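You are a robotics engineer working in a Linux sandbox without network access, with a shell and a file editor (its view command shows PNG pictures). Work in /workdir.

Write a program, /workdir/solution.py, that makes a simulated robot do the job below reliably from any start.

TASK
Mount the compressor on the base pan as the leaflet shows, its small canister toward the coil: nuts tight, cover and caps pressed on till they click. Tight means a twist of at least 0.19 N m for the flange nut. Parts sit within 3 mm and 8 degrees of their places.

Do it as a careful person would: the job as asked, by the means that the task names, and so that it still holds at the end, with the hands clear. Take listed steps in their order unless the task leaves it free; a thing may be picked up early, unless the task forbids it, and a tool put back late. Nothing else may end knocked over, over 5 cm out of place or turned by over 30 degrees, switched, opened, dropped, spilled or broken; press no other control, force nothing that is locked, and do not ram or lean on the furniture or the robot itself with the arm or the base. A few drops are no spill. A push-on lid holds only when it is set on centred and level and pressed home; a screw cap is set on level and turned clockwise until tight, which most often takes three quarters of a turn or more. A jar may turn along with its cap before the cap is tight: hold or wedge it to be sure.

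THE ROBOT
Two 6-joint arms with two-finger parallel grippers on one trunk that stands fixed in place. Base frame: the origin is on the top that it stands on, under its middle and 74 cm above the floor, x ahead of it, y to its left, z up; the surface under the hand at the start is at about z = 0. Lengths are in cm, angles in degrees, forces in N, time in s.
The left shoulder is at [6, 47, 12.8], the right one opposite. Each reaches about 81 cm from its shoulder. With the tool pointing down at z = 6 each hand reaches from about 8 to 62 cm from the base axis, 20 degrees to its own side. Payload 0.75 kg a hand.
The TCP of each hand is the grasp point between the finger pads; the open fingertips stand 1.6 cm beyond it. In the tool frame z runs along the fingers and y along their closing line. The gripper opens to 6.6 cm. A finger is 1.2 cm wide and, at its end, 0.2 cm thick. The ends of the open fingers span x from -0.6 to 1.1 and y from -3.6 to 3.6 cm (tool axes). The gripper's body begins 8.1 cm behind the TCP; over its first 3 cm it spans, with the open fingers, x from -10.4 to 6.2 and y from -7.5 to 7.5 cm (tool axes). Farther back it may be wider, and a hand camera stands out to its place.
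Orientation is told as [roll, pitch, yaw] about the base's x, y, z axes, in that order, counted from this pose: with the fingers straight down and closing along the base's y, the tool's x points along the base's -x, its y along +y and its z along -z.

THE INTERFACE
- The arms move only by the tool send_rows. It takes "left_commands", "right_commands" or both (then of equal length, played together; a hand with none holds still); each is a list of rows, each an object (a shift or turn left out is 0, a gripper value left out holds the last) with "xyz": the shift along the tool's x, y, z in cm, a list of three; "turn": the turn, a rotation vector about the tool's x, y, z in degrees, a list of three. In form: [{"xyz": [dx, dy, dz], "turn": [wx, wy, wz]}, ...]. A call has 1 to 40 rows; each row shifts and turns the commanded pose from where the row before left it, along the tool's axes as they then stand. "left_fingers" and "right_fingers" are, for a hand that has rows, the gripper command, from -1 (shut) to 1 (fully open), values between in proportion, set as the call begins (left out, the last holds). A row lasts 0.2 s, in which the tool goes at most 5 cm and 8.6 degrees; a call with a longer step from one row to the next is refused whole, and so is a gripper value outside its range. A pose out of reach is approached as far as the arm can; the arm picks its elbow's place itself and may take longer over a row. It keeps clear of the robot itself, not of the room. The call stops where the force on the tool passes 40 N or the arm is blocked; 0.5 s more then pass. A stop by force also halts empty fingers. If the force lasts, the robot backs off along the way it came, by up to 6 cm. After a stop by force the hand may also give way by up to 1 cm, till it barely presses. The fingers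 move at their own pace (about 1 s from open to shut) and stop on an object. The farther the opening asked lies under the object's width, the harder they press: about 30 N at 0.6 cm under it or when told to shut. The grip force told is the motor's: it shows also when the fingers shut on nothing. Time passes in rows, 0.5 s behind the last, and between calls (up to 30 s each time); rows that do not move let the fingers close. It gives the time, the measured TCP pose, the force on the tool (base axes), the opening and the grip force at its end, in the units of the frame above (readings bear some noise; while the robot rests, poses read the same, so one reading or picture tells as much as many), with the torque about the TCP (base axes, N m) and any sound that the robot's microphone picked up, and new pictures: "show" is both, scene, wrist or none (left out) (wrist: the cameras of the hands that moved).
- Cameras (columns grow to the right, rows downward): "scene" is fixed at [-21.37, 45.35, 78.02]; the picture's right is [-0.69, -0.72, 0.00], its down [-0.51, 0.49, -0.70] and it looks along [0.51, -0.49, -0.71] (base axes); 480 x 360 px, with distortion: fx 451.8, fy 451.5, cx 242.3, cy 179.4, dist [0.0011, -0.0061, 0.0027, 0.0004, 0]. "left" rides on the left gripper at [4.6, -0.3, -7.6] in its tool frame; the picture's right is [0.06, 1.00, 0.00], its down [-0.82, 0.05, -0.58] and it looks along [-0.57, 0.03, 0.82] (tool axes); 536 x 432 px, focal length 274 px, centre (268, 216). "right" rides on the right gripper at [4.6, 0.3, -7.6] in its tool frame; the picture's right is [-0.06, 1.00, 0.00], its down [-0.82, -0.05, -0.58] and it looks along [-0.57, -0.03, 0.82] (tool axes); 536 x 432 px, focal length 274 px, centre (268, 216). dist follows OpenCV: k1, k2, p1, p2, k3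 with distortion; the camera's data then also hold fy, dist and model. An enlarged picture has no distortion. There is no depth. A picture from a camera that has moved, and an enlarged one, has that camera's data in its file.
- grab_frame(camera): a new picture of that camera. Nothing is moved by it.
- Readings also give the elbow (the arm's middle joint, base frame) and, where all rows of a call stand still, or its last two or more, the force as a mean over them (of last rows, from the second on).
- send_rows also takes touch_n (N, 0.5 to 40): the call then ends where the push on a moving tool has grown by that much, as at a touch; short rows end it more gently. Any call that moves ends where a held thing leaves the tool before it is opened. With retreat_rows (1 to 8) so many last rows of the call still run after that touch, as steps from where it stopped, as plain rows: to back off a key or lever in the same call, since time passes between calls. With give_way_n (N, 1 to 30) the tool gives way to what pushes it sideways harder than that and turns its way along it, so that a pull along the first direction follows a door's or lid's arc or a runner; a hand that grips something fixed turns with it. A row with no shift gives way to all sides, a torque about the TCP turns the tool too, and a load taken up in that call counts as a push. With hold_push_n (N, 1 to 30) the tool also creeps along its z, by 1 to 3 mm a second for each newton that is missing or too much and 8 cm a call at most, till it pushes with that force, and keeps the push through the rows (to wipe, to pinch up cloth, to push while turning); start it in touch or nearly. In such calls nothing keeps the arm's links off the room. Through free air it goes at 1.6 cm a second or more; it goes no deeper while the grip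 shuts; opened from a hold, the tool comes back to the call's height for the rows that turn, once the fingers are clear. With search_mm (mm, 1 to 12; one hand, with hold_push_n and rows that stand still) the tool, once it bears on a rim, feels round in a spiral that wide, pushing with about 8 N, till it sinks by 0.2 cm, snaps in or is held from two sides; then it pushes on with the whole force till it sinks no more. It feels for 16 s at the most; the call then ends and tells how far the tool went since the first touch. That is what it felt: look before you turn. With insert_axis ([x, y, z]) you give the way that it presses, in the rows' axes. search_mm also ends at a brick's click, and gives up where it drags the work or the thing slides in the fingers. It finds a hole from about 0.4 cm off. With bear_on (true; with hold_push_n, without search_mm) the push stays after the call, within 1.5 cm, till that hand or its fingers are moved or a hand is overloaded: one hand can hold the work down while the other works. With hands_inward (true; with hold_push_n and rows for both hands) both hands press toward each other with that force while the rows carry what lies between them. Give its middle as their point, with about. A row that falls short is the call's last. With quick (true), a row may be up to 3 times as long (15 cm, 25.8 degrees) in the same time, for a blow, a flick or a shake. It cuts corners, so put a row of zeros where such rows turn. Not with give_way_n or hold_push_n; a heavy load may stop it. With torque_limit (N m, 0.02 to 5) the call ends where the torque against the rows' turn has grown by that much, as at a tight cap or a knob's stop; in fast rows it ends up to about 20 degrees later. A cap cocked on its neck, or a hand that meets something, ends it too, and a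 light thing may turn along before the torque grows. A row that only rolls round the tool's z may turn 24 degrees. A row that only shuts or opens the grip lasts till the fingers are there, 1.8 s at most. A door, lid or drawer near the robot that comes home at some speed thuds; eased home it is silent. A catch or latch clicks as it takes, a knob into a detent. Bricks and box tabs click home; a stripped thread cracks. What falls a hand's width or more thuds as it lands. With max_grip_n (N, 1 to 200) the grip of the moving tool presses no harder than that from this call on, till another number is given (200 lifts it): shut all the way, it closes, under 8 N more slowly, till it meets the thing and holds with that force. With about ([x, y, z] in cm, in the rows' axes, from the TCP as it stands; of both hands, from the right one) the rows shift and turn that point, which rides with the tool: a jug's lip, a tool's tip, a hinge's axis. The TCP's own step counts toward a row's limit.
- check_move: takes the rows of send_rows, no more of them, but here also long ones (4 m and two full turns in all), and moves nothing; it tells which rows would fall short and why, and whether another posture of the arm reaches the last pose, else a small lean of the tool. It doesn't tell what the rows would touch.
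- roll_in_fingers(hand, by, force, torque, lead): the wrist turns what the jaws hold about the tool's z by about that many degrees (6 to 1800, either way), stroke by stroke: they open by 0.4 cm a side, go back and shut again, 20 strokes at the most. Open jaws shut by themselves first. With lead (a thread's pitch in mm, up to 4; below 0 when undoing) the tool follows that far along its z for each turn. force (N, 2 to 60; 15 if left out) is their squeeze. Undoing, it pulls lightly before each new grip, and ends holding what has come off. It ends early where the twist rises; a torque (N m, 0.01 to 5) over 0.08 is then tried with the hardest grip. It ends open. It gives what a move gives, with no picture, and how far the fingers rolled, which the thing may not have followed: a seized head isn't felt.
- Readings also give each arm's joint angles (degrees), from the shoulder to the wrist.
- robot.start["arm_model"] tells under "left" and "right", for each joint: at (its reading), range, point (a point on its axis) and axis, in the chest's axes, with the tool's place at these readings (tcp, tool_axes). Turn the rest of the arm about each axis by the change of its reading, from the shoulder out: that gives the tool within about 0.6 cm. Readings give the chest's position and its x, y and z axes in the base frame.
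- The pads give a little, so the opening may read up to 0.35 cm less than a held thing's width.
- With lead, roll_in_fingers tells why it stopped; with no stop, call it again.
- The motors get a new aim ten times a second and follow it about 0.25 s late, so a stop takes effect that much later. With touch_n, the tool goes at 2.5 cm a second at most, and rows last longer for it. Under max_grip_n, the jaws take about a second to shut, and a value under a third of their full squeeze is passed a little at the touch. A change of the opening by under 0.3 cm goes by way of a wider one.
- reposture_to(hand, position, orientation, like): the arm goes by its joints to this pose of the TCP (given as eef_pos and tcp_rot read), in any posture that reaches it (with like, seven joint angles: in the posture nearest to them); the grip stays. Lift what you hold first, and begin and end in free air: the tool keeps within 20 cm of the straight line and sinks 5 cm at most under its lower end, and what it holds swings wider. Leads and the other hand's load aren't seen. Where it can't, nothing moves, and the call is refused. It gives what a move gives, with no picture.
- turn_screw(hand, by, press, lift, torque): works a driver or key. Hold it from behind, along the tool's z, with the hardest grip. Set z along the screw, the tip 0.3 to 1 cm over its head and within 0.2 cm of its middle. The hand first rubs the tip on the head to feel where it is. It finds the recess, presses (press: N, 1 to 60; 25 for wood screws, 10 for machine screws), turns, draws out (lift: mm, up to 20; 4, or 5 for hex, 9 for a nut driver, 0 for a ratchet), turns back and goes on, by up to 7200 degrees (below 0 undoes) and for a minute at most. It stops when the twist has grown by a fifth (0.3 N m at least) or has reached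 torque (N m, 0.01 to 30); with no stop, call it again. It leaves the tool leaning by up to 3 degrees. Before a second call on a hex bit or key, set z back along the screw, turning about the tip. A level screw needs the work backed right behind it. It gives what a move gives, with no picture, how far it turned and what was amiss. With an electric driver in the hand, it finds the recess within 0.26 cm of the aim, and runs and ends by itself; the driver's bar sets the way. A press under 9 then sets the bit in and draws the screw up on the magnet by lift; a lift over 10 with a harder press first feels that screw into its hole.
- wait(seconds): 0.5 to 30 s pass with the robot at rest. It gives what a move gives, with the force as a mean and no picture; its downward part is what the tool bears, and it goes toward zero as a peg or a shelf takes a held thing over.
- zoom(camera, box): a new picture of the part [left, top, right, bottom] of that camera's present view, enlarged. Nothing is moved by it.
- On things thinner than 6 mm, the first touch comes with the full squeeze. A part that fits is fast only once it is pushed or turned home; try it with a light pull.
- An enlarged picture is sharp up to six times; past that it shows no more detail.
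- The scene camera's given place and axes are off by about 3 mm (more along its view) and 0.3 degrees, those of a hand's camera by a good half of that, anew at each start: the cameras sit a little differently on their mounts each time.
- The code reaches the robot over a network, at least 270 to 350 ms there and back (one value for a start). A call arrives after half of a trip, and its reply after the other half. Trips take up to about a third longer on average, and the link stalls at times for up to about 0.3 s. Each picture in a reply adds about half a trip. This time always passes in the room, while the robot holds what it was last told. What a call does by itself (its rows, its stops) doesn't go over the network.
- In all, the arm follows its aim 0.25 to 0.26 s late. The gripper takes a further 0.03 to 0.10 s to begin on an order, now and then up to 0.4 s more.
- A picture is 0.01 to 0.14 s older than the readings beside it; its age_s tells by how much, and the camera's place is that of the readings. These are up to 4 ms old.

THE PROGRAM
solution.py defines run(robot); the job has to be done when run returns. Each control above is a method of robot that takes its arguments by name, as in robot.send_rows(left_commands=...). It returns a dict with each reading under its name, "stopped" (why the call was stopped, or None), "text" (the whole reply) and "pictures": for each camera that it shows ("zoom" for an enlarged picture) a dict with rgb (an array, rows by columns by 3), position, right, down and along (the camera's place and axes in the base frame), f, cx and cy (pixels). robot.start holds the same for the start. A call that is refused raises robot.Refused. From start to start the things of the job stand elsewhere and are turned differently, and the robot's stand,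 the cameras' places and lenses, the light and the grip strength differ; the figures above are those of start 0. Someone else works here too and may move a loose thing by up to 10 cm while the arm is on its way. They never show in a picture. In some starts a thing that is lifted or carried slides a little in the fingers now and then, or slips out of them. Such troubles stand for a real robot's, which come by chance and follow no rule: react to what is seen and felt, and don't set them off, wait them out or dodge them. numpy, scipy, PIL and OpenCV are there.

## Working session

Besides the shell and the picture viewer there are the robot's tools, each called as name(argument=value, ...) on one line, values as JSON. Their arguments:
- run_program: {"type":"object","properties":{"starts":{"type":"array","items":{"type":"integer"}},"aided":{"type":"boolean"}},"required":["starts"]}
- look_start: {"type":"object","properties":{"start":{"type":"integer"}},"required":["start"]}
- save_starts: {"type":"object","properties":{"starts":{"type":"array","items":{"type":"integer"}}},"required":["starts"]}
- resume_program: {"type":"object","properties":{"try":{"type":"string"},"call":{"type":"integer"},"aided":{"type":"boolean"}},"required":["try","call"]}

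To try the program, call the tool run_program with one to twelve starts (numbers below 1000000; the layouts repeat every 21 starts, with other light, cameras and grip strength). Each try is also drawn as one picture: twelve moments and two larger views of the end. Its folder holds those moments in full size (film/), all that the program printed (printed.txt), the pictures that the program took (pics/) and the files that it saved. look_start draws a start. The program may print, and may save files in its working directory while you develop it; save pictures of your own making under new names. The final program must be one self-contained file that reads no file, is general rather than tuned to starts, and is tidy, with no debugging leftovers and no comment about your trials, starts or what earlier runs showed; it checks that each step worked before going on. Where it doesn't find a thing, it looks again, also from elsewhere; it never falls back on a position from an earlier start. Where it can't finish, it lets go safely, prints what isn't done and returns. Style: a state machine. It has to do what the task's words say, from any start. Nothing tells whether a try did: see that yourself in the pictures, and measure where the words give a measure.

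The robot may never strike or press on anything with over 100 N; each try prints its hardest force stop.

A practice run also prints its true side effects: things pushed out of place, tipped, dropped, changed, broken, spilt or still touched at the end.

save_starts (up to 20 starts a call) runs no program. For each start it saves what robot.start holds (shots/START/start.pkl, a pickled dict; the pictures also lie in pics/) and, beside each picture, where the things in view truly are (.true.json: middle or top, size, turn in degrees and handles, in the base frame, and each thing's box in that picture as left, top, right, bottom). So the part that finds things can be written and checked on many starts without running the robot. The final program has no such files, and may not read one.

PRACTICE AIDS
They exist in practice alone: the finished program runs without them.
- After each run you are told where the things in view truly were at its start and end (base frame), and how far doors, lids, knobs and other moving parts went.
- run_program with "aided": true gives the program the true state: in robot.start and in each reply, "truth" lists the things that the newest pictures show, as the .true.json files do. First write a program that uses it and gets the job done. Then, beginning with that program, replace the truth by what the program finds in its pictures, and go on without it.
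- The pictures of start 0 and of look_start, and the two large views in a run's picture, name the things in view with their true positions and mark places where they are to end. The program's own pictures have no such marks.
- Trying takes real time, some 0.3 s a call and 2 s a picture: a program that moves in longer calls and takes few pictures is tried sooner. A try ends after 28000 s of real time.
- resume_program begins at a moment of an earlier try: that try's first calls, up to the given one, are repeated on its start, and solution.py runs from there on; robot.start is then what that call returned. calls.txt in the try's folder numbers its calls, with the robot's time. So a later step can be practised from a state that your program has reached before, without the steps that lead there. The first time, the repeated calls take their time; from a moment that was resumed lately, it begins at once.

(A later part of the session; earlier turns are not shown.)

View /workdir/tmp/m.png

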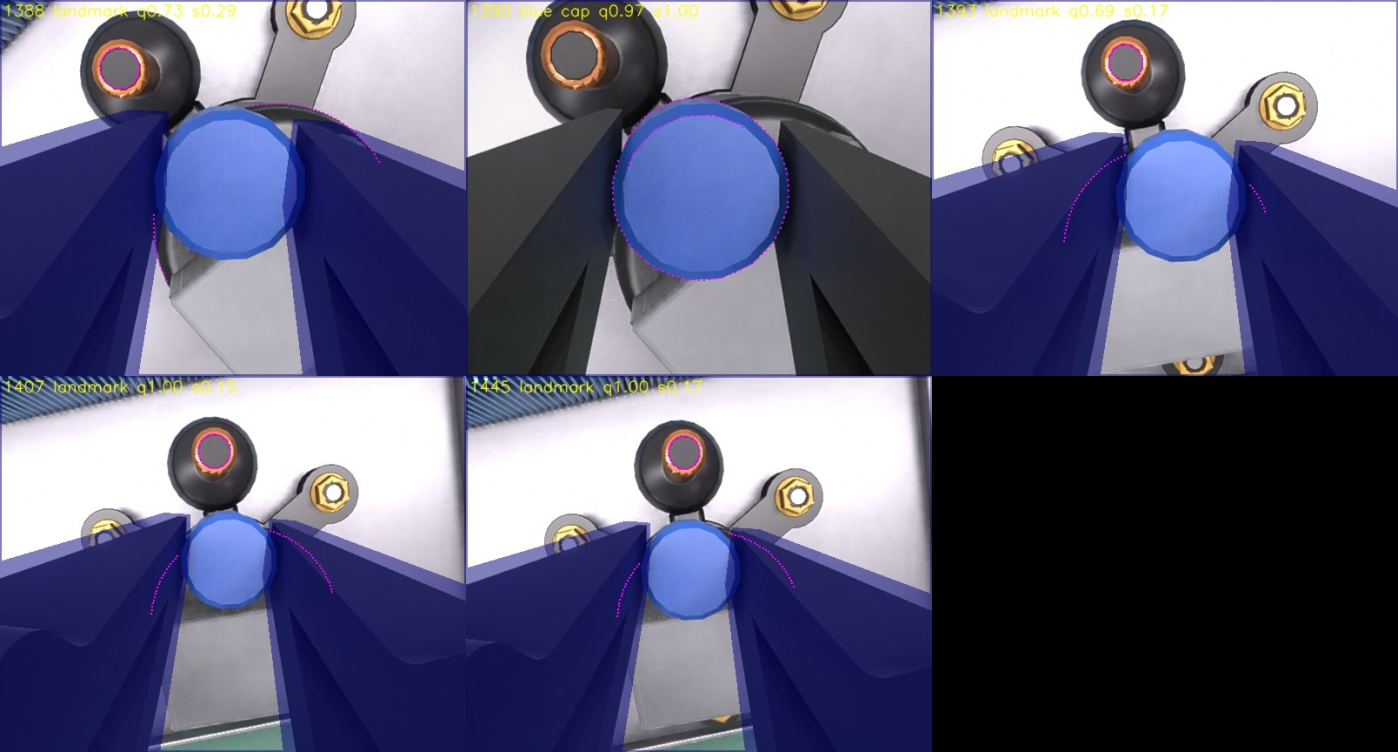

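```bash
cd /workdir && wc -l src/*.py && cat src/h_job.py | head -420
```

```text
   167 src/a_geometry.py
   250 src/b_fit.py
   191 src/c_models.py
   266 src/d_arm.py
    81 src/e_estimate.py
   412 src/f_scene.py
   231 src/g_plan.py
   478 src/h_job.py
  2076 total
# ---------------------------------------------------------------- the job

OUTLOOKS = ((30, 42, 10, 0), (33, 40, 170, 15), (22, 20, -70, 5), (16, 10, -15, 15), (38, 14, -150, 25))
HIGH, LOW = 16.0, 5.5
PATIENCE = 12
SNUG, TIGHT, UTMOST = 0.1, 0.21, 0.28  # twists in N m
AJAR = NUT.width + 1


class Setback(Exception):
    """A step did not work out."""


class Job:
    """The state machine. Each state is a method that returns the next one."""

    def __init__(self, robot):
        self.robot, self.arms = robot, [Arm(robot, hand) for hand in HANDS]
        self.scene = Scene(self.arms)
        self.arm, self.part, self.goal, self.plan, self.yaw = self.arms[0], None, SEATS[0], None, 0.0
        self.counts, self.failures, self.aim = Counter(), defaultdict(list), self.arm.joints
        self.started, self.snug = None, False  # the nut that is on its stud, and whether it has been run down
        self.berth = None  # the pan's pose before any nut was turned
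        self.attendant = None  # the arm that last came to the pan
        self.regrip, self.trim = False, 0.0  # whether to take a new grip, and how much higher than planned

    def run(self):
        state = self.survey
        while state:
            state = self.step(state)

    def step(self, state):
        try:
            return state()
        except (Setback, self.robot.Refused) as setback:
            print(f"{self.goal.kind.name}, {state.__name__}: {setback}")
            self.failures[self.goal].append(Stance(self.arm, self.aim, self.arm.load))
            return self.recover if self.setbacks < PATIENCE + 3 else self.finish

    # ------------------------------------------------------------ what several states share

    def count(self, event, amount=1):
        """Counts an event; gives how much of it came before at the present seat."""
        self.counts[self.goal, event] += amount
        return self.counts[self.goal, event] - amount

    @property
    def setbacks(self):
        return len(self.failures[self.goal])

    @property
    def target(self):
        return self.scene.where(self.plan.seat) @ turn(z=self.yaw)

    def planner(self, part=None):
        return Planner(self.scene, self.arms, part or self.part, self.failures[self.goal])

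    def adopt(self, plan):
        if plan.cost == np.inf:
            raise Setback("no hand has the reach and the room for it")
        self.plan, self.part = plan, plan.part

    def travel(self, goal, lowest):
        """Goes to some joint angles; after each stop on the way it goes higher."""
        self.aim, lowest = goal, lowest + min(self.count("stops", 0), 2) * 8 * (lowest > 0)
        path = Room(self.scene.solids(), self.arm.width, self.arm.held).route(self.arm, goal, lowest)
        if path is None:
            raise Setback("there is no free way")
        arrived = self.arm.follow(path)
        if self.arm.held and not self.arm.holds:
            raise Setback("the part has slipped out of the fingers")
        if not arrived:
            self.count("stops")
            raise Setback("the arm was stopped on its way")

    def travel_to(self, tool, lowest=HIGH):
        near = apart(tool[:3, 3], self.arm.tool[:3, 3]) < 5
        self.travel(self.arm.posture(tool), 0.0 if near else lowest)

    def use(self, arm):
        if arm is not self.arm:
            self.travel(home_of(self.arm), HIGH)
        self.arm = arm

    def take_over(self):
        """Changes to the plan's arm, which sees for itself where the compressor is before it works beside it."""
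        self.use(self.plan.arm)
        if self.plan.seat.host and self.attendant is not self.arm:
            self.attendant = self.arm
            if self.scene.the(COMPRESSOR).seat:
                self.overlook()

    def spread(self, width):
        """Moves the empty fingers toward a width, as far as there is room."""
        arm, solids = self.arm, self.scene.solids()
        widths = np.linspace(arm.width, width, 1 + round(abs(width - arm.width) / 0.6))
        gaps = np.array([Room(solids, width).gaps(arm, arm.joints).min() for width in widths])
        free = np.cumprod(gaps > min(0.5, gaps[0] - 0.05)).sum()
        if free > 1:
            arm.open(widths[free - 1])

    def glances(self):
        """Pauses for a look from where the hand is, and then from higher up and other sides."""
        yield
        tool, room = self.arm.tool, Room(self.scene.solids(), self.arm.width, self.arm.held)
        for lift, yaw in ((1.5, 30), (1.5, -30), (3, 0)):
            pose = nudge(tool, np.r_[lift * UP, yaw * UP])
            if room.cost(self.arm, [pose]) < np.inf:
                self.travel_to(pose)
                yield

    def measure_grip(self):
        """Makes sure that the fingers hold the part; tells whether it could also be seen how."""
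        seen = self.scene.find_held(self.arm)
        if not self.arm.holds:
            raise Setback("the part has left the fingers")
        return seen

    def gripped(self):
        """Whether the fingers have shut on the part as meant. If not, the next grip is made higher or lower."""
        excess = self.arm.width - self.part.kind.width
        if -0.45 < excess < 0.1:
            return True
        self.trim = np.clip(self.trim + 0.08 * np.sign(excess), -0.16, 0.24)
        return False

    def overlook(self):
        """Rises for a look at the whole pan, which is loose."""
        arm, middle = self.arm, self.scene.the(PAN).middle
        tool = upright((*middle[:2], 22), bearing(middle - arm.shoulder)) @ shift(-4) @ turn(y=180)
        arm.rise(3)
        self.travel_to(tool)
        if not arm.held:
            self.spread(WIDEST)
        self.scene.follow_pan(arm)

    def complete(self):
        self.scene.mount(self.part, self.goal)
        self.snug, self.trim = False, 0.0
        return self.choose

    # ------------------------------------------------------------ turning a nut

    @property
    def hub(self):
        return self.part.pose[:3, 3] + self.trim * UP

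    def wrench(self, angle, offset=ORIGIN):
        """The tool's pose at an angle of its stroke about the nut."""
        return frame(self.hub + offset, self.target) @ turn(z=angle) @ inverse(self.plan.grip)

    def swing(self, end, width, step=7.5, pull=ORIGIN, **options):
        """Sets the fingers to a width and then turns the hand about the stud."""
        arm = self.arm
        start = yaw_of(inverse(self.target) @ arm.tool @ self.plan.grip)
        shares = np.linspace(0, 1, 2 + int(abs(end - start) / step))[1:]
        path = [arm.joints_for(self.wrench(start + share * (end - start), share * pull)) for share in shares]
        arm.follow([arm.joints] * 2 + path, width=width, **options)
        arm.lead = arm.slack

    def measure_nut(self):
        if not self.scene.find_on_stud(self.arm, self.part, self.goal):
            raise Setback("the nut is not between the fingers")

    def centre(self, leeway):
        way = self.hub - apply(self.arm.tool, self.plan.grip[:3, 3])
        if np.linalg.norm(way) > leeway:
            self.arm.glide(0.8 * way)

    def stroke(self, look):
        """Makes one stroke with the nut, drawing the pan toward its berth; tells whether the nut resisted."""
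        arm, half = self.arm, self.plan.stroke / 2
        self.swing(half, AJAR)
        if look:
            self.measure_nut()
        self.centre(0.25)
        pull = np.clip(0.25 * ((self.berth @ self.goal.pose)[:3, 3] - self.hub), -0.4, 0.4) * (1, 1, 0)
        self.swing(-half, 0, pull=pull, torque_limit=min(UTMOST, SNUG + 0.03 * self.count("false alarms", 0)))
        if not self.gripped() and abs(arm.width - NUT.width) > 0.4:
            raise Setback("the fingers missed the nut")
        self.count("degrees", self.plan.stroke)
        return arm.resisted

    def replan(self, snug):
        """Leaves the nut, to come back with a grip that suits it better."""
        self.swing(0, AJAR)
        self.snug, self.trim = snug, 0.0
        self.measure_nut()
        self.overlook()
        return self.straddle

    # ------------------------------------------------------------ states

    def survey(self):
        """Calibrates the hands' cameras and finds the things on the table."""
        scene, views = self.scene, []
        for arm in self.arms:
            arm.follow([arm.joints - (0, 8, 0, 0, 0, 0), home_of(arm)])
            arm.open(WIDEST, show="wrist")
            arm.read_mount()
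        for arm in self.arms:
            for place in OUTLOOKS:
                if arm.mount is arm.told_mount:
                    scene.find_fingers(arm)
                arm.follow([outlook(arm, *place)])
                views.append(scene.view(arm))
            arm.follow([home_of(arm)])
        scene.take_stock(views)
        return self.choose

    def search(self):
        """Looks over one half of the table for what is missing, each time from other sides."""
        rounds, views = self.count("searches"), []
        if rounds >= PATIENCE:
            return self.finish
        if rounds == PATIENCE // 2:
            self.scene.mirages.clear()
        self.use(self.arms[self.arm is self.arms[0]] if rounds else self.arm)
        for x, y, yaw, lean in OUTLOOKS + ((27, 2, 0, 20),):
            with suppress(Setback):
                self.travel(outlook(self.arm, x, y, yaw + 110 * (rounds // 2), lean), HIGH)
                self.spread(WIDEST)
                views.append(self.scene.view(self.arm))
        self.scene.take_stock(views)
        return self.choose

    def choose(self):
        """Takes the leaflet's next step and the part that is easiest to bring there."""
        scene = self.scene
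        self.goal = next(iter(scene.open_seats()), self.goal)
        if not scene.open_seats() or self.setbacks >= PATIENCE:
            return self.finish
        parts = scene.loose(self.goal.kind)
        if not (parts and scene.knows(PAN) and scene.the(COMPRESSOR)):
            return self.search
        if self.goal is SEATS[0] and not scene.knows(DRIVER, LEAFLET) and self.count("searches", 0) < 2:
            return self.search
        if self.started in parts:
            return self.straddle
        plan = cheapest([self.planner(part).plan(self.goal) for part in parts])
        for part in parts if plan.cost == np.inf else ():
            scene.forget(part)
        self.adopt(plan)
        return self.approach

    def approach(self):
        """Goes over the part and measures it, till the plan for it holds."""
        self.take_over()
        arm, part = self.arm, self.part
        above = shift(z=max(6, part.kind.height - part.kind.hold + 2))
        hover = above @ part.pose @ inverse(self.plan.grip)
        self.spread(min(arm.width, opening_for(part.kind)))
        self.travel_to(hover)
        self.spread(WIDEST)
        if part.kind in WAYS_UP and part.kind.name in self.scene.dropped and not part.real:
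            return self.inspect
        if not any(self.scene.look(arm, part) for _ in self.glances()):
            self.scene.forget(part)
            raise Setback("the part is not where it was seen")
        self.adopt(self.planner().plan(self.goal))
        change = gap(hover, above @ part.pose @ inverse(self.plan.grip))
        settled = self.plan.arm is arm and np.linalg.norm(change / np.repeat([2, 12], 3)) < 1
        return self.grasp if settled or self.count("approaches") % 4 == 3 else self.approach

    def inspect(self):
        """Looks at a part from all round, to see whether it has fallen over."""
        arm, part, views = self.arm, self.part, []
        room = Room(self.scene.solids(), arm.width)
        for yaw in range(-144, 180, 72):
            facing = upright(part.middle, bearing(part.middle - arm.shoulder) + yaw) @ turn(y=180)
            postures = [arm.posture(facing @ shift(0.5 * height, 0, -height)) for height in (6, 10, 14, 18)]
            for posture in [posture for posture in postures if room.gaps(arm, posture).min() > 1][:1]:
                self.travel(posture, LOW)
                views.append(self.scene.view_of(arm, part))
        if not self.scene.find_any_way_up(views, part):
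            self.scene.forget(part)
            raise Setback("the part is not where it was seen")
        return self.choose

    def grasp(self):
        self.take_over()
        arm, part, grip = self.arm, self.part, self.plan.grip
        above = min(part.kind.height - part.kind.hold, 2.6) + 0.7
        arm.open(opening_for(part.kind))
        self.travel_to(shift(z=above + 0.5) @ part.pose @ inverse(grip))
        if not self.scene.look(arm, part):
            raise Setback("the part is not under the hand")
        pinch = apply(part.pose @ inverse(grip), PINCH) + self.trim * UP
        pose, part.mark, part.touched = part.pose, Mark(part.pose, TOUCHED), True
        arm.bring(PINCH, pinch + (above + 0.4) * UP)
        if arm.lower(PINCH, pinch, 0.45) > 0.25 or apart(apply(arm.tool, PINCH), pinch) > 0.25:
            raise Setback("the fingers did not get round the part")
        arm.open(0)
        if not self.gripped():
            raise Setback("the fingers missed the part")
        part.grip, arm.held = inverse(arm.tool) @ pose, part
        part.grip[1, 3] = 0
        self.measure_grip()
        return self.carry

    def carry(self):
        arm, part = self.arm, self.part
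        arm.load = part.kind.load
        arm.rise(2.5)
        self.measure_grip()
        planner = self.planner()
        if self.regrip or planner.placing(arm, part.grip, self.plan.seat)[0] == np.inf:
            self.regrip = False
            self.adopt(planner.parking(arm))
        seat = self.plan.seat
        self.yaw = planner.placing(arm, part.grip, seat)[1]
        tool = shift(z=seat.mouth + 1.5) @ self.target @ inverse(part.grip)
        self.travel_to(planner.viewpoint(arm, seat, tool) if seat.host else tool, LOW + part.kind.hold)
        return self.align

    def align(self):
        """Measures the part and its seat from close by, and turns the part to suit."""
        scene, arm, part, seat = self.scene, self.arm, self.part, self.plan.seat
        for _ in range(4):
            if seat.host and not any(scene.look(arm, scene.the(seat.host), seat.landmark) for _ in self.glances()):
                self.overlook()
                raise Setback("the seat is not where it was seen")
            if not self.measure_grip() and seat.host:
                raise Setback("the part does not show in the fingers")
            pose = arm.tool @ part.grip
            miss = gap(pose, self.target)[3:]
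            if np.linalg.norm(miss / (1.5, 1.5, 0.5 if part.kind is COMPRESSOR else 1.5)) < 1:
                break
            arm.follow(arm.line(arm.tool, frame(pose[:3, 3], self.target) @ inverse(part.grip)))
        return self.insert if seat.host else self.park

    def park(self):
        """Lowers the part till the mat bears it, and leaves it there."""
        arm, part = self.arm, self.part
        arm.lower(part.grip[:3, 3], self.target[:3, 3] - 0.7 * UP, 0.3, 0.3)
        arm.relax()
        part.mark = self.scene.standing(self.goal.kind, arm.tool @ part.grip @ shift(z=part.kind.height / 2))
        part.kind, part.real = self.goal.kind, part.kind is self.goal.kind
        arm.let_go(opening_for(part.kind))
        arm.rise(3)
        if self.count("rests") > 3:
            raise Setback("the part has been set down again and again")
        return self.choose

    def insert(self):
        """Lowers the part onto its seat. Where it was held up at the mouth twice, it is tried close beside."""
        arm, seat, point, tries = self.arm, self.plan.seat, self.part.grip[:3, 3], self.count("insertions")
        place = self.target[:3, 3] + circle(0.1 * (tries > 1 and not seat.threaded), count=5)[2 * tries % 5]
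        inside, arm.clicked = max(0, seat.mouth - 0.5), False
        arm.bring(point, place + (seat.mouth + 1.2) * UP)
        arm.lower(point, place + (seat.mouth + 0.3) * UP)
        if inside + arm.lower(point, place + inside * UP, 0.2) > seat.mouth - 0.12:
            raise Setback("the part does not go onto its seat")
        if seat.threaded and apart(apply(arm.tool, point), self.target[:3, 3]) > 0.15:
            raise Setback("the nut has come down beside the middle of its stud")
        if not seat.threaded and arm.lower(point, place - 0.1 * UP, 0.3, 0.05) > 0.5 and not seat.clicks:
            raise Setback("the part does not go down")
        return self.press if seat.clicks else self.release

    def press(self):
        for force in (8, 12, 16, 20):
            self.arm.push(self.part.grip[:3, 3], -force * UP)
            if self.arm.clicked:
                return self.release
        raise Setback("the part does not click")

    def release(self):
        arm, part, seat = self.arm, self.part, self.plan.seat
        arm.push(part.grip[:3, 3], -2 * seat.clicks * UP)
        part.mark = Mark(shift(z=seat.threaded * THREAD) @ self.target, SEATED)
        arm.let_go(opening_for(part.kind))
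        arm.rise(3)
        return self.check

    def check(self):
        """Makes sure that the part has stayed on its seat: by ear if it clicked, else by eye."""
        scene, arm, part, seat = self.scene, self.arm, self.part, self.plan.seat
        for _ in self.glances():
            if seat.host is COMPRESSOR and not seat.clicks:
                scene.look(arm, scene.the(COMPRESSOR), seat.landmark)
            if arm.clicked if seat.clicks else scene.look(arm, part) and scene.sits(part, seat):
                break
        else:
            raise Setback("the part is not on its seat")
        if not seat.threaded:
            return self.complete()
        self.started, self.trim = part, 0.0
        if self.berth is None:
            self.berth = scene.the(PAN).pose
        return self.straddle

    def straddle(self):
        """Brings the open fingers round a nut that sits on its stud."""
        self.adopt(self.planner(self.started).turning(self.goal, self.snug))
        arm, nut, point, self.yaw = self.plan.arm, self.part, self.plan.grip[:3, 3], 0.0
        on_stud = inverse(self.target) @ nut.pose
        self.take_over()
        nut.mark = Mark(self.target @ on_stud, SEATED)
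        arm.open(opening_for(NUT))
        self.travel_to(self.wrench(0, 1.7 * UP))
        if not self.scene.find_on_stud(arm, nut, self.goal):
            if not any(self.scene.look(arm, nut) for _ in self.glances()) and self.count("misses") % 3 == 2:
                self.scene.forget(nut)
            raise Setback("the nut does not show on its stud")
        arm.bring(point, self.hub + 1.4 * UP)
        if arm.lower(point, self.hub, 0.45) > 0.3:
            raise Setback("the fingers did not get round the nut")
        return self.tighten if self.snug else self.run_down

    def run_down(self):
        """Turns the nut down its stud by a few strokes, or till it resists twice in a row."""
        for number in range(5):
            if self.stroke(look=number == 0) and self.stroke(look=True):
                return self.replan(snug=True)
        if self.count("degrees", 0) > 2400 + 400 * self.count("false alarms", 0):
            return self.replan(snug=True)
        return self.run_down

    def tighten(self):
        """Twists the nut by two flats, bearing down on it; it is tight once it has twice withstood the full twist."""
```

```bash
cd /workdir && sed -n 421,900p src/h_job.py
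```

```text
        arm, nut, grip = self.arm, self.part, self.plan.grip
        self.measure_nut()
        before, twists = yaw_of(nut.pose), self.count("twists")
        flat = wrap(before - bearing(self.wrench(0)[:3, 1]) + 90, NUT.period)
        self.swing(flat + 12, AJAR)
        self.swing(flat + 2, AJAR, 2)
        friction = np.mean([arm.rest().twist for _ in range(3)])
        self.centre(0.12)
        self.centre(0.12)
        arm.open(0)
        gripped, arm.lead = self.gripped(), arm.slack
        if gripped:
            arm.push(grip[:3, 3], -min(12 + 2 * twists, 18) * UP)
            arm.spin(grip, -13, torque_limit=UTMOST)
        twist = UTMOST if arm.resisted else gripped * (arm.twist - friction)
        arm.relax()
        self.swing(flat, AJAR)
        self.measure_nut()
        yielded = wrap(before - yaw_of(nut.pose), NUT.period) > 6
        if twist >= (UTMOST if yielded else TIGHT) and self.count("full twists"):
            self.overlook()
            return self.complete()
        if twists % 8 == 7:
            raise Setback("the nut does not come tight")
        loose = yielded and twist < TIGHT
        self.count("false alarms", loose)
        return self.replan(snug=not loose) if yielded or twists % 4 == 3 else self.tighten

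    def recover(self):
        """Frees the hand after a setback. A part that it still holds is tried again, or set down for a new grip."""
        scene, arm = self.scene, self.arm
        arm.relax()
        if scene.the(PAN):
            scene.mount()
        if arm.holds:
            self.regrip = self.count("retries") % 3 == 2 or self.setbacks >= PATIENCE
            return self.carry
        if arm.held:
            scene.forget(arm.held)
        arm.let_go(np.clip(arm.width + 1.2, AJAR, WIDEST))
        arm.rise(3)
        return self.choose

    def finish(self):
        """Tells what is not done, sets down what is still held, and takes the hand away."""
        arm = self.arm
        for seat in self.scene.open_seats():
            print(f"Not done: {seat.kind.name}")
        with suppress(Setback, self.robot.Refused):
            if arm.holds:
                point = arm.held.grip[:3, 3]
                arm.lower(point, apply(arm.tool, point) * (1, 1, 0), 0.45)
            arm.let_go(min(WIDEST, arm.width + 1.2))
            self.travel(home_of(arm), HIGH)


def run(robot):
    Job(robot).run()
```

```bash
cd /workdir && cat src/f_scene.py
```

```text
# ---------------------------------------------------------------- what is where

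GREYS = ("dark", "dim", "grey", "pale")
# How far a thing may be from where it is expected: three shifts and three turns.
STANDING, ANY_YAW = (1.0, 1.0, 0.02, 0.2, 0.2), 8.0
IN_FINGERS = (0.25, 0.05, 0.2, 1.5, 3.0, 2.5)
SHAKEN = (0.25, 0.25, 0.1, 0.2, 0.2, 1.0)
DRAGGED = (0.5, 0.5, 0.1, 0.3, 0.3, 3.5)
SHOVED = (2.5, 2.5, 0.1, 0.3, 0.3, 5.0)
SEATED = (0.3, 0.3, 0.2, 1.0, 1.0, 1.5)
TOUCHED = (0.5, 0.5, 0.1, 0.5, 0.5, 7.0)


@dataclass(eq=False)
class Part:
    """A thing on the table. While a hand holds it, its grip is its pose in that tool's frame."""
    kind: Kind
    mark: Mark
    grip: np.ndarray = None
    seat: Seat = None
    real: bool = False
    touched: bool = False

    @property
    def pose(self):
        return self.mark.seen

    @property
    def middle(self):
        return apply(self.pose, (0, 0, self.kind.height / 2))

    def solids(self):
        pose = self.pose
        return [solid.at(pose) for solid in self.kind.shape.solids]


def on_mat(places, rim=0):
    return (np.abs(places[..., 0] - 27) < 38 - rim) & (np.abs(places[..., 1]) < 64 - rim)


TABLE = np.stack(np.meshgrid(np.arange(-10, 65), np.arange(-63, 64), 0.0, indexing="ij"), axis=-1)[:, :, 0]
SPOTS = TABLE.reshape(-1, 3)


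def robot_solids():
    """The camera's pole and the feet of both arms."""
    pieces = [cylinder(5.6, 0, 5), cylinder(4.4, 5, 10), cylinder(1.9, 10, 90)]
    for x, y, _ in SHOULDERS.values():
        pieces += [cylinder(10.5, 0, 1.2, x, y), cylinder(7, 0, 17, x, y), box(x - 21, x, y - 7, y + 7, 0, 9)]
    return [Solid(piece) for piece in pieces]


def colours_of(view):
    """A mask for each colour, with the white balance taken from the green mat."""
    rows, columns = np.mgrid[0:view.rgb.shape[0]:4, 0:view.rgb.shape[1]:4]
    some = view.smooth[::4, ::4]
    mat = on_mat(view.on_level(np.stack([columns, rows], axis=-1), 0)) & (view.clear[::4, ::4] > 0)
    mat &= (some[..., 1] > 1.12 * some[..., 0]) & (some[..., 1] > 0.9 * some[..., 2]) & (some[..., 1] > 60)
    balance = np.median(some[mat], axis=0) if mat.sum() > 100 else (118, 160, 139)
    red, green, blue = np.moveaxis(view.smooth / balance * (0.74, 1, 0.87), -1, 0)
    grey = (red > 0.84 * green) & (red < 1.2 * green) & (blue > 0.74 * green)
    black = np.maximum(red, blue) < 0.27
    return {"mat": (red < 0.84 * green) & (blue > 0.72 * green) & (blue < 1.05 * green) & (green > 0.38),
            "dark": black | (grey & (green < 0.64)),
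            "dim": np.where(green < 0.64, 1, 0.5) * (black | grey),
            "grey": black | grey,
            "pale": grey & (green > 0.8),
            "red": (red > 1.4 * green) & (blue > 0.72 * green),
            "brass": (red > green) & (blue < 0.68 * green),
            "yellow": (red > 0.92 * green) & (blue < 0.8 * green) & (green > 0.4),
            "blue": (blue > 1.2 * green) & (blue > 1.5 * red) & (blue > 0.3)}


def patches(view, colours, kind):
    """The places of the patches that have a kind's colour and size, each with a merit."""
    labels, _ = ndimage.label(ndimage.binary_closing(colours[kind.colour]) & (view.clear > 0))
    found = []
    for number, window in enumerate(ndimage.find_objects(labels), 1):
        window = tuple(slice(max(0, side.start - 7), side.stop + 7) for side in window)
        patch = labels[window] == number
        pixel = np.argwhere(patch).mean(axis=0)[::-1] + (window[1].start, window[0].start)
        place = view.on_level(pixel, 0.7 * kind.height)
        ray = apply(inverse(view.camera), place)
        size = patch.sum() * ray[2] ** 3 / np.linalg.norm(ray) / view.f ** 2 / (kind.width * kind.height)
        if patch.sum() < 8 or not 0.4 < size < 2.6 or not on_mat(place):
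            continue
        distance = ndimage.distance_transform_edt(~patch)
        ground = colours["mat"] | (colours["grey"] & ~colours[kind.colour])
        alone = (ground[window] & (view.clear[window] > 0))[(distance > 4) & (distance < 7)].mean()
        if alone > (0.6 if kind.colour in GREYS else 0.3):
            merit = alone ** 3 * np.exp(-4 * np.log(size / 1.2) ** 2) * min(1, 40 / np.linalg.norm(ray)) ** 2
            found.append((merit, place * (1, 1, 0)))
    return found


def share_of(views, colour, points):
    """For each row of points, the share of its clear sights in which it has a colour."""
    hits = sights = 0
    for view, colours in views:
        placed = apply(inverse(view.camera), points)
        pixels = view.project(placed)
        clear = (view.at(view.clear, pixels) > 0) & (placed[..., 2] > 3)
        hits, sights = hits + (clear * view.at(colours[colour], pixels)).mean(axis=-1), sights + clear.mean(axis=-1)
    return hits / (sights + 0.3)


def find_columns(views, colour, heights, radius, foot):
    """The likeliest poses on the mat for something that fills a column with a colour and has a grey foot."""
    shares = share_of(views, colour, SPOTS[:, None] + np.concatenate([circle(radius, z, count=5) for z in heights]))
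    shares *= np.minimum(1, 0.3 + share_of(views, "grey", SPOTS[:, None] + circle(foot, 0.5, count=8)))
    shares *= np.minimum(1, 0.5 + share_of(views, "mat", SPOTS[:, None] + circle(9, count=8))) * on_mat(SPOTS, 7)
    while shares.max() > 0.35:
        near = np.linalg.norm(SPOTS - SPOTS[shares.argmax()], axis=1) < 4
        yield frame(SPOTS[near & (shares > 0.9 * shares.max())].mean(axis=0))
        shares[near] = 0


def find_oblongs(views, depth, width, yaws):
    """The likeliest pose, if there is any, for a pale oblong that has the mat before it and at its ends."""
    paleness = share_of(views, "pale", TABLE[:, :, None]) - share_of(views, "mat", TABLE[:, :, None])
    offsets = np.moveaxis(np.mgrid[-27:28, -27:28, 0:1], 0, -1)[:, :, 0]
    found = [(0.35, [])]
    for yaw in yaws:
        x, y, _ = np.moveaxis(apply(turn(z=-yaw), offsets), -1, 0)
        inside = (np.abs(x) < depth / 2) & (np.abs(y) < width / 2)
        ends = (np.abs(x) < depth / 2) & (np.abs(np.abs(y) - width / 2 - 2) < 2)
        front = (np.abs(x + depth / 2 + 1.5) < 1.5) & (np.abs(y) < width / 2)
        kernel = 0.5 * inside / inside.sum() - 0.25 * ends / ends.sum() - 0.25 * front / front.sum()
        scores = cv2.filter2D(paleness, -1, kernel, borderType=cv2.BORDER_CONSTANT)
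        found.append((scores.max(), [upright(SPOTS[scores.argmax()], yaw)]))
    return max(found, key=lambda match: match[0])[1]


def mask(views, solids, margin):
    for (view, _), solid in itertools.product(views, solids):
        view.hide(apply(inverse(view.camera), swollen(solid.corners, margin)))


def solids_of(parts):
    return [solid for part in parts for solid in part.solids()]


class Scene:
    """What is known of the things on the table, and the looking that keeps it true."""

    def __init__(self, arms):
        self.calibration = Calibration(arms)
        self.fixtures, self.parts, self.mirages = robot_solids(), [], defaultdict(list)
        self.bare, self.dropped = np.zeros((0, 3)), set()

    def the(self, kind):
        return next((part for part in self.parts if part.kind is kind), None)

    def knows(self, *kinds):
        """Whether things of these kinds have been made out by their edges."""
        return all(self.the(kind) and self.the(kind).real for kind in kinds)

    def loose(self, kind):
        return [part for part in self.parts if part.kind.name == kind.name and part.seat is None]

    def open_seats(self):
        return [seat for seat in SEATS if all(part.seat is not seat for part in self.parts)]

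    def forget(self, part):
        self.parts.remove(part)
        if part.touched:
            self.dropped.add(part.kind.name)
        elif not part.real:
            self.mirages[part.kind].append(part.middle)

    def where(self, seat):
        return self.the(seat.host).pose @ seat.pose if seat.host else seat.pose

    def sits(self, part, seat):
        """Whether a part is on a seat; a nut may be anywhere on its thread."""
        offset = apply(inverse(self.where(seat)), part.pose[:3, 3])
        highest = seat.mouth if seat.threaded else min(0.6, 0.8 * seat.mouth)
        return apart(offset, ORIGIN) < 0.35 and offset[2] < highest

    def solids(self, *without):
        return self.fixtures + solids_of(part for part in self.parts if part.grip is None and part not in without)

    def floor_at(self, place):
        """The height of the mat, the pan's floor or the rack at a place."""
        floors = [part.solids()[0] for part in self.parts if part.kind in (PAN, RACK)]
        under = [floor for floor in floors if floor.distance(np.r_[place[:2], floor.middle[2]]) < 0]
        return max([0.0] + [floor.corners[:, 2].max() for floor in under])

    def standing(self, kind, pose):
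        """The mark for a thing that stands on whatever is under a pose."""
        pose = upright((*pose[:2, 3], self.floor_at(pose[:3, 3])), yaw_of(pose))
        return Mark(pose, STANDING + (ANY_YAW if kind.period else 0.01 if kind.hold else 3,))

    def enter(self, kind, pose):
        self.parts.append(Part(kind, self.standing(kind, pose)))
        return self.parts[-1]

    def view(self, arm, about=None, margin=0.0):
        """A new picture; it is enlarged around points in the camera's frame, if there are any."""
        (focal, centre, size), window = arm.lens, None
        if about is not None:
            pixels = centre + focal * about[:, :2] / np.maximum(about[:, 2:], 1)
            rim = margin * focal / np.maximum(about[:, 2:], 5)
            low, high = (pixels - rim).min(axis=0).clip(0, size), (pixels + rim).max(axis=0).clip(0, size)
            span = np.ceil(np.clip(((high - low) / size).max(), 1 / 6, 1) * size)
            corner = np.clip((low + high - span) // 2, 0, size - span)
            window = [int(value) for value in (*corner, *corner + span)]
        view = View(arm.picture(window), arm)
        for corners in finger_corners(arm.width):
            view.hide(apply(inverse(arm.mount), swollen(corners, 0.05)))
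        return view

    @staticmethod
    def find_fingers(arm):
        """Finds the camera's true place on the hand from where the fingertips show."""
        covariance = np.diag([0.15, 0.15, 0.3, 0.2, 0.2, 0.2]) ** 2
        fit = View(arm.picture(), arm).fit(fingers_shape(arm.width), [inverse(arm.told_mount)], covariance)
        if fit.quality > 0.7:
            arm.mount = inverse(fit.pose)

    def close_up(self, arm, kind, pose, margin):
        """A picture of a part at a pose in the tool's frame. Only a dark part is lost against the fingers behind it."""
        into_camera = inverse(arm.mount)
        view = self.view(arm, apply(into_camera @ pose, kind.shape.points), margin)
        if kind.colour not in (GROMMET.colour, COMPRESSOR.colour, NUT.colour):
            view.clear[2:-2, 2:-2] = 1
            view.blockers = [Solid(corners).at(into_camera) for corners in finger_corners(arm.width + 0.4)]
        return view

    @staticmethod
    def fit_near(view, kind, poses, spread):
        """Fits a part near some poses in the tool's frame."""
        into_camera = inverse(view.arm.mount)
        spread = twice(into_camera) @ spread
        return view.fit(kind.shape, [into_camera @ pose for pose in poses], spread @ spread.T)

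    def find_held(self, arm):
        """Measures how the fingers hold a part, which may have slid in them; tells whether it was made out."""
        kind, grip = arm.held.kind, arm.held.grip
        view = self.close_up(arm, kind, grip, 0.9)
        fit = self.fit_near(view, kind, [grip], 0.6 * np.diag(IN_FINGERS))
        if fit.quality < kind.least_quality + 0.25:
            slides = [grip @ shift(z=-slide) for slide in np.arange(0, min(2, kind.height / 2), 0.35)]
            fit = fit.or_better(self.fit_near(view, kind, slides, 1.5 * np.diag(IN_FINGERS)), 0.05)
        if fit.shows(kind):
            arm.held.grip = arm.mount @ fit.pose
        return fit.shows(kind)

    def find_on_stud(self, arm, nut, seat):
        """Measures a nut that stands between the open fingers, and takes the pan to have slid along with it."""
        into_tool = inverse(arm.tool)
        view = self.close_up(arm, NUT, into_tool @ nut.pose, 0.9)
        fit = self.fit_near(view, NUT, [into_tool @ nut.pose], twice(into_tool) * (0.3, 0.3, 0.15, 0.2, 0.2, 25))
        if fit.shows(NUT):
            pose = view.camera @ fit.pose
            nut.mark = Mark(upright(pose[:3, 3], yaw_of(pose)), SEATED)
            self.mount(drift=frame((pose - self.where(seat))[:3, 3] * (1, 1, 0)))
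        return fit.shows(NUT)

    def mount(self, part=None, seat=None, drift=np.eye(4)):
        """Notes a part on its seat. All that is mounted rides on the pan, which may have been pushed a little."""
        if part:
            part.seat = seat
        self.the(PAN).mark = Mark(drift @ self.the(PAN).pose, SHAKEN)
        for seat, part in itertools.product(SEATS, self.parts):
            if part.seat is seat:
                part.mark = Mark(self.where(seat), SEATED)

    def follow_pan(self, arm):
        """Measures where the pan has got to, by the compressor on it or by its own edges."""
        self.mount()
        view, pan, compressor = self.view(arm), self.the(PAN), self.the(COMPRESSOR)
        part = compressor if compressor and compressor.seat else pan
        before = part.pose
        for spread in (DRAGGED, SHOVED, DRAGGED):
            part.mark = Mark(part.pose, spread)
            pan.real = self.find(view, part)
            if pan.real and part.mark.latest.quality > part.kind.least_quality + 0.15:
                break
        after = upright((*part.pose[:2, 3], before[2, 3]), yaw_of(part.pose))
        self.mount(drift=np.eye(4) if part is pan else after @ inverse(before))

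    def match(self, view, part, shape=None):
        """Fits a part to a picture near where it should be; gives the fit, and whether that has it turned otherwise."""
        kind, mark, into_camera = part.kind, part.mark, inverse(view.camera)
        guess, covariance = self.calibration.predict(view, mark)
        step = 120 if kind is COMPRESSOR and not part.seat else 360
        if mark.latest is None and mark.spread[5] == ANY_YAW:
            step = 15
        guesses = [guess @ turn(z=yaw) for yaw in np.arange(0, max(1, kind.period), step)]
        view.blockers = [solid.at(into_camera) for solid in self.solids(part)]
        view.blockers += [solid.at(inverse(view.arm.mount) @ view.arm.held.grip) for solid in view.arm.held_solids()]
        fit = view.fit(shape or kind.shape, guesses, covariance, 4 if mark.latest and step == 360 else 8)
        if fit.quality < kind.least_quality + 0.1:
            freer = covariance + np.diag(np.repeat([0.4, 2.5], 3) ** 2)
            fit = fit.or_better(view.fit(shape or kind.shape, [fit.guess], freer), 0.1)
        return fit, fit.guess is not guesses[0]

    def find(self, view, part, shape=None):
        """Tells whether a picture shows a part near where it should be, and learns from that."""
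        fit, turned = self.match(view, part, shape)
        if fit.shows(part.kind):
            if turned:
                part.mark = Mark(view.camera @ fit.guess, part.mark.spread)
            self.calibration.add(part.mark, fit)
            part.real = True
        return fit.shows(part.kind)

    def find_any_way_up(self, views, part):
        """Finds the way up that suits some pictures of a part best; tells whether any does."""
        def evidence(trial):
            return sum((fit.quality - 0.35) * fit.length for fit, _ in (self.match(view, trial) for view in views))

        self.parts.remove(part)
        trials = []
        for kind, view in itertools.product(WAYS_UP[part.kind], views):
            fit, _ = self.match(view, Part(kind, self.standing(kind, part.pose)))
            if fit.shows(kind):
                trials.append(Part(kind, Mark(self.standing(kind, view.camera @ fit.pose).pose, TOUCHED)))
        best = max(trials, key=evidence, default=part)
        part.kind, part.mark = best.kind if best.kind.fallen else part.kind, best.mark
        self.parts.append(part)
        for view in views:
            self.find(view, part)
        return part.real

    def view_of(self, arm, part, shape=None):
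        points = apply(inverse(arm.tool @ arm.mount) @ part.pose, (shape or part.kind.shape).points)
        return self.view(arm, points, 0.8 if part.mark.latest else 0.8 + 2 * part.mark.spread[0])

    def look(self, arm, part, shape=None):
        return self.find(self.view_of(arm, part, shape), part, shape)

    def find_pan(self, view):
        """Finds the pan by its blue coil, wherever it stands."""
        labels, count = ndimage.label(ndimage.binary_closing(colours_of(view)["blue"] & (view.clear > 0), iterations=2))
        if count:
            coil = view.on_level(np.argwhere(labels == np.bincount(labels.ravel())[1:].argmax() + 1)[:, ::-1], 4.5)
            known, self.parts = self.parts, [part for part in self.parts if part.kind is not PAN and not part.seat]
            for yaw in sorted(range(-90, 91, 10), key=abs):
                pose = upright(coil.mean(axis=0) * (1, 1, 0), yaw) @ shift(-8, 0, 0.28)
                pan = Part(PAN, Mark(pose, (2.5, 2.5, 0.01, 0.05, 0.05, 2)))
                if self.find(view, pan):
                    known = [pan] + [part for part in known if part.kind is not PAN]
                    break
            self.parts = known

    def confirm(self, views, kind, poses):
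        """Enters a large thing at the first of some poses that its edges bear out, or else at the likeliest."""
        found = self.loose(kind)
        self.parts = [part for part in self.parts if part not in found]
        poses = (pose for pose in poses if all(apart(pose[:3, 3], mirage) > 3 for mirage in self.mirages[kind]))
        for pose in itertools.islice(poses, 3):
            found.append(Part(kind, self.standing(kind, pose)))
            points = np.concatenate([(solid.corners + solid.middle) / 2 for solid in found[-1].solids()])
            for view, _ in sorted(views, key=lambda pair: -share_of([pair], kind.colour, points))[:3]:
                self.find(view, found[-1])
            if found[-1].real:
                break
        if found:
            self.parts.append(max(found, key=lambda part: part.real))

    def find_fixtures(self, views):
        """Notes the leaflet, the nut driver and the rack, to keep clear of them, and where the mat is bare."""
        if not len(self.bare):
            self.bare = SPOTS[(share_of(views, "mat", SPOTS[:, None]) > 0.5) & on_mat(SPOTS, 10)]
        if not self.knows(LEAFLET):
            self.confirm(views, LEAFLET, [pose @ shift(-2) for pose in find_oblongs(views, 3, 42, range(-44, 45, 2))])
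            mask(views, solids_of(self.loose(LEAFLET)), 0.7)
        if not self.knows(DRIVER):
            self.confirm(views, DRIVER, find_columns(views, DRIVER.colour, (12, 13.5, 15, 16.5), 0.7, 2.2))
            mask(views, solids_of(self.loose(DRIVER)), 0.7)
        if not self.knows(RACK):
            self.confirm(views, RACK, find_oblongs(views, 3.6, 15, range(-90, 90, 10)))

    def is_taken(self, kind, place):
        """Whether a patch at a place is accounted for."""
        if any(apart(place, mirage) < 2 for mirage in self.mirages[kind]):
            return True
        if kind in (COVER, PROTECTOR) and self.the(RACK) and self.the(RACK).solids()[0].distance(place) < 1:
            return True
        alike = GREYS if kind.colour in GREYS else (kind.colour,)
        return any(apart(place, part.middle) < (7.5 if part.kind is COMPRESSOR else part.kind.width / 2 + 1.2)
                   for part in self.parts if part.kind.colour in alike and part.kind.hold)

    def find_parts(self, views):
        """Enters the job's parts, as far as they are missing and the pictures show them."""
        if not self.the(COMPRESSOR):
            self.confirm(views, COMPRESSOR, find_columns(views, COMPRESSOR.colour, (1.5, 3.5, 5.5, 7.5), 1.9, 1.9))
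            mask(views, solids_of(self.loose(COMPRESSOR)), 0.7)
        for kind in (COVER, GROMMET, NUT, PROTECTOR, BLUE_CAP, RED_CAP):
            found = [patch for view, colours in views for patch in patches(view, colours, kind)]
            while len(self.loose(kind)) < sum(seat.kind is kind for seat in self.open_seats()):
                found = [patch for patch in found if not self.is_taken(kind, patch[1])]
                if not found:
                    break
                groups = [[patch for patch in found if apart(patch[1], place) < 1.8] for _, place in found]
                merits, places = zip(*max(groups, key=lambda group: sum(merit for merit, _ in group)))
                self.enter(kind, frame(np.average(places, axis=0, weights=merits)))

    def take_stock(self, views):
        """Enters all that is missing, as far as some pictures show it."""
        views = [(view, colours_of(view)) for view in views]
        if not self.knows(PAN):
            for view, _ in sorted(views, key=lambda pair: -np.sum(pair[1]["blue"] & (pair[0].clear > 0)))[:6]:
                self.find(view, self.the(PAN)) if self.knows(PAN) else self.find_pan(view)
            if any(part.seat for part in self.parts):
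                self.mount()
        large = self.solids(*[part for part in self.parts if part.kind.height < 3 or not part.real])
        mask(views, [solid for solid in large if solid.middle[2] > 0.45 or not self.the(COMPRESSOR)], 0.3)
        self.find_fixtures(views)
        self.find_parts(views)
```

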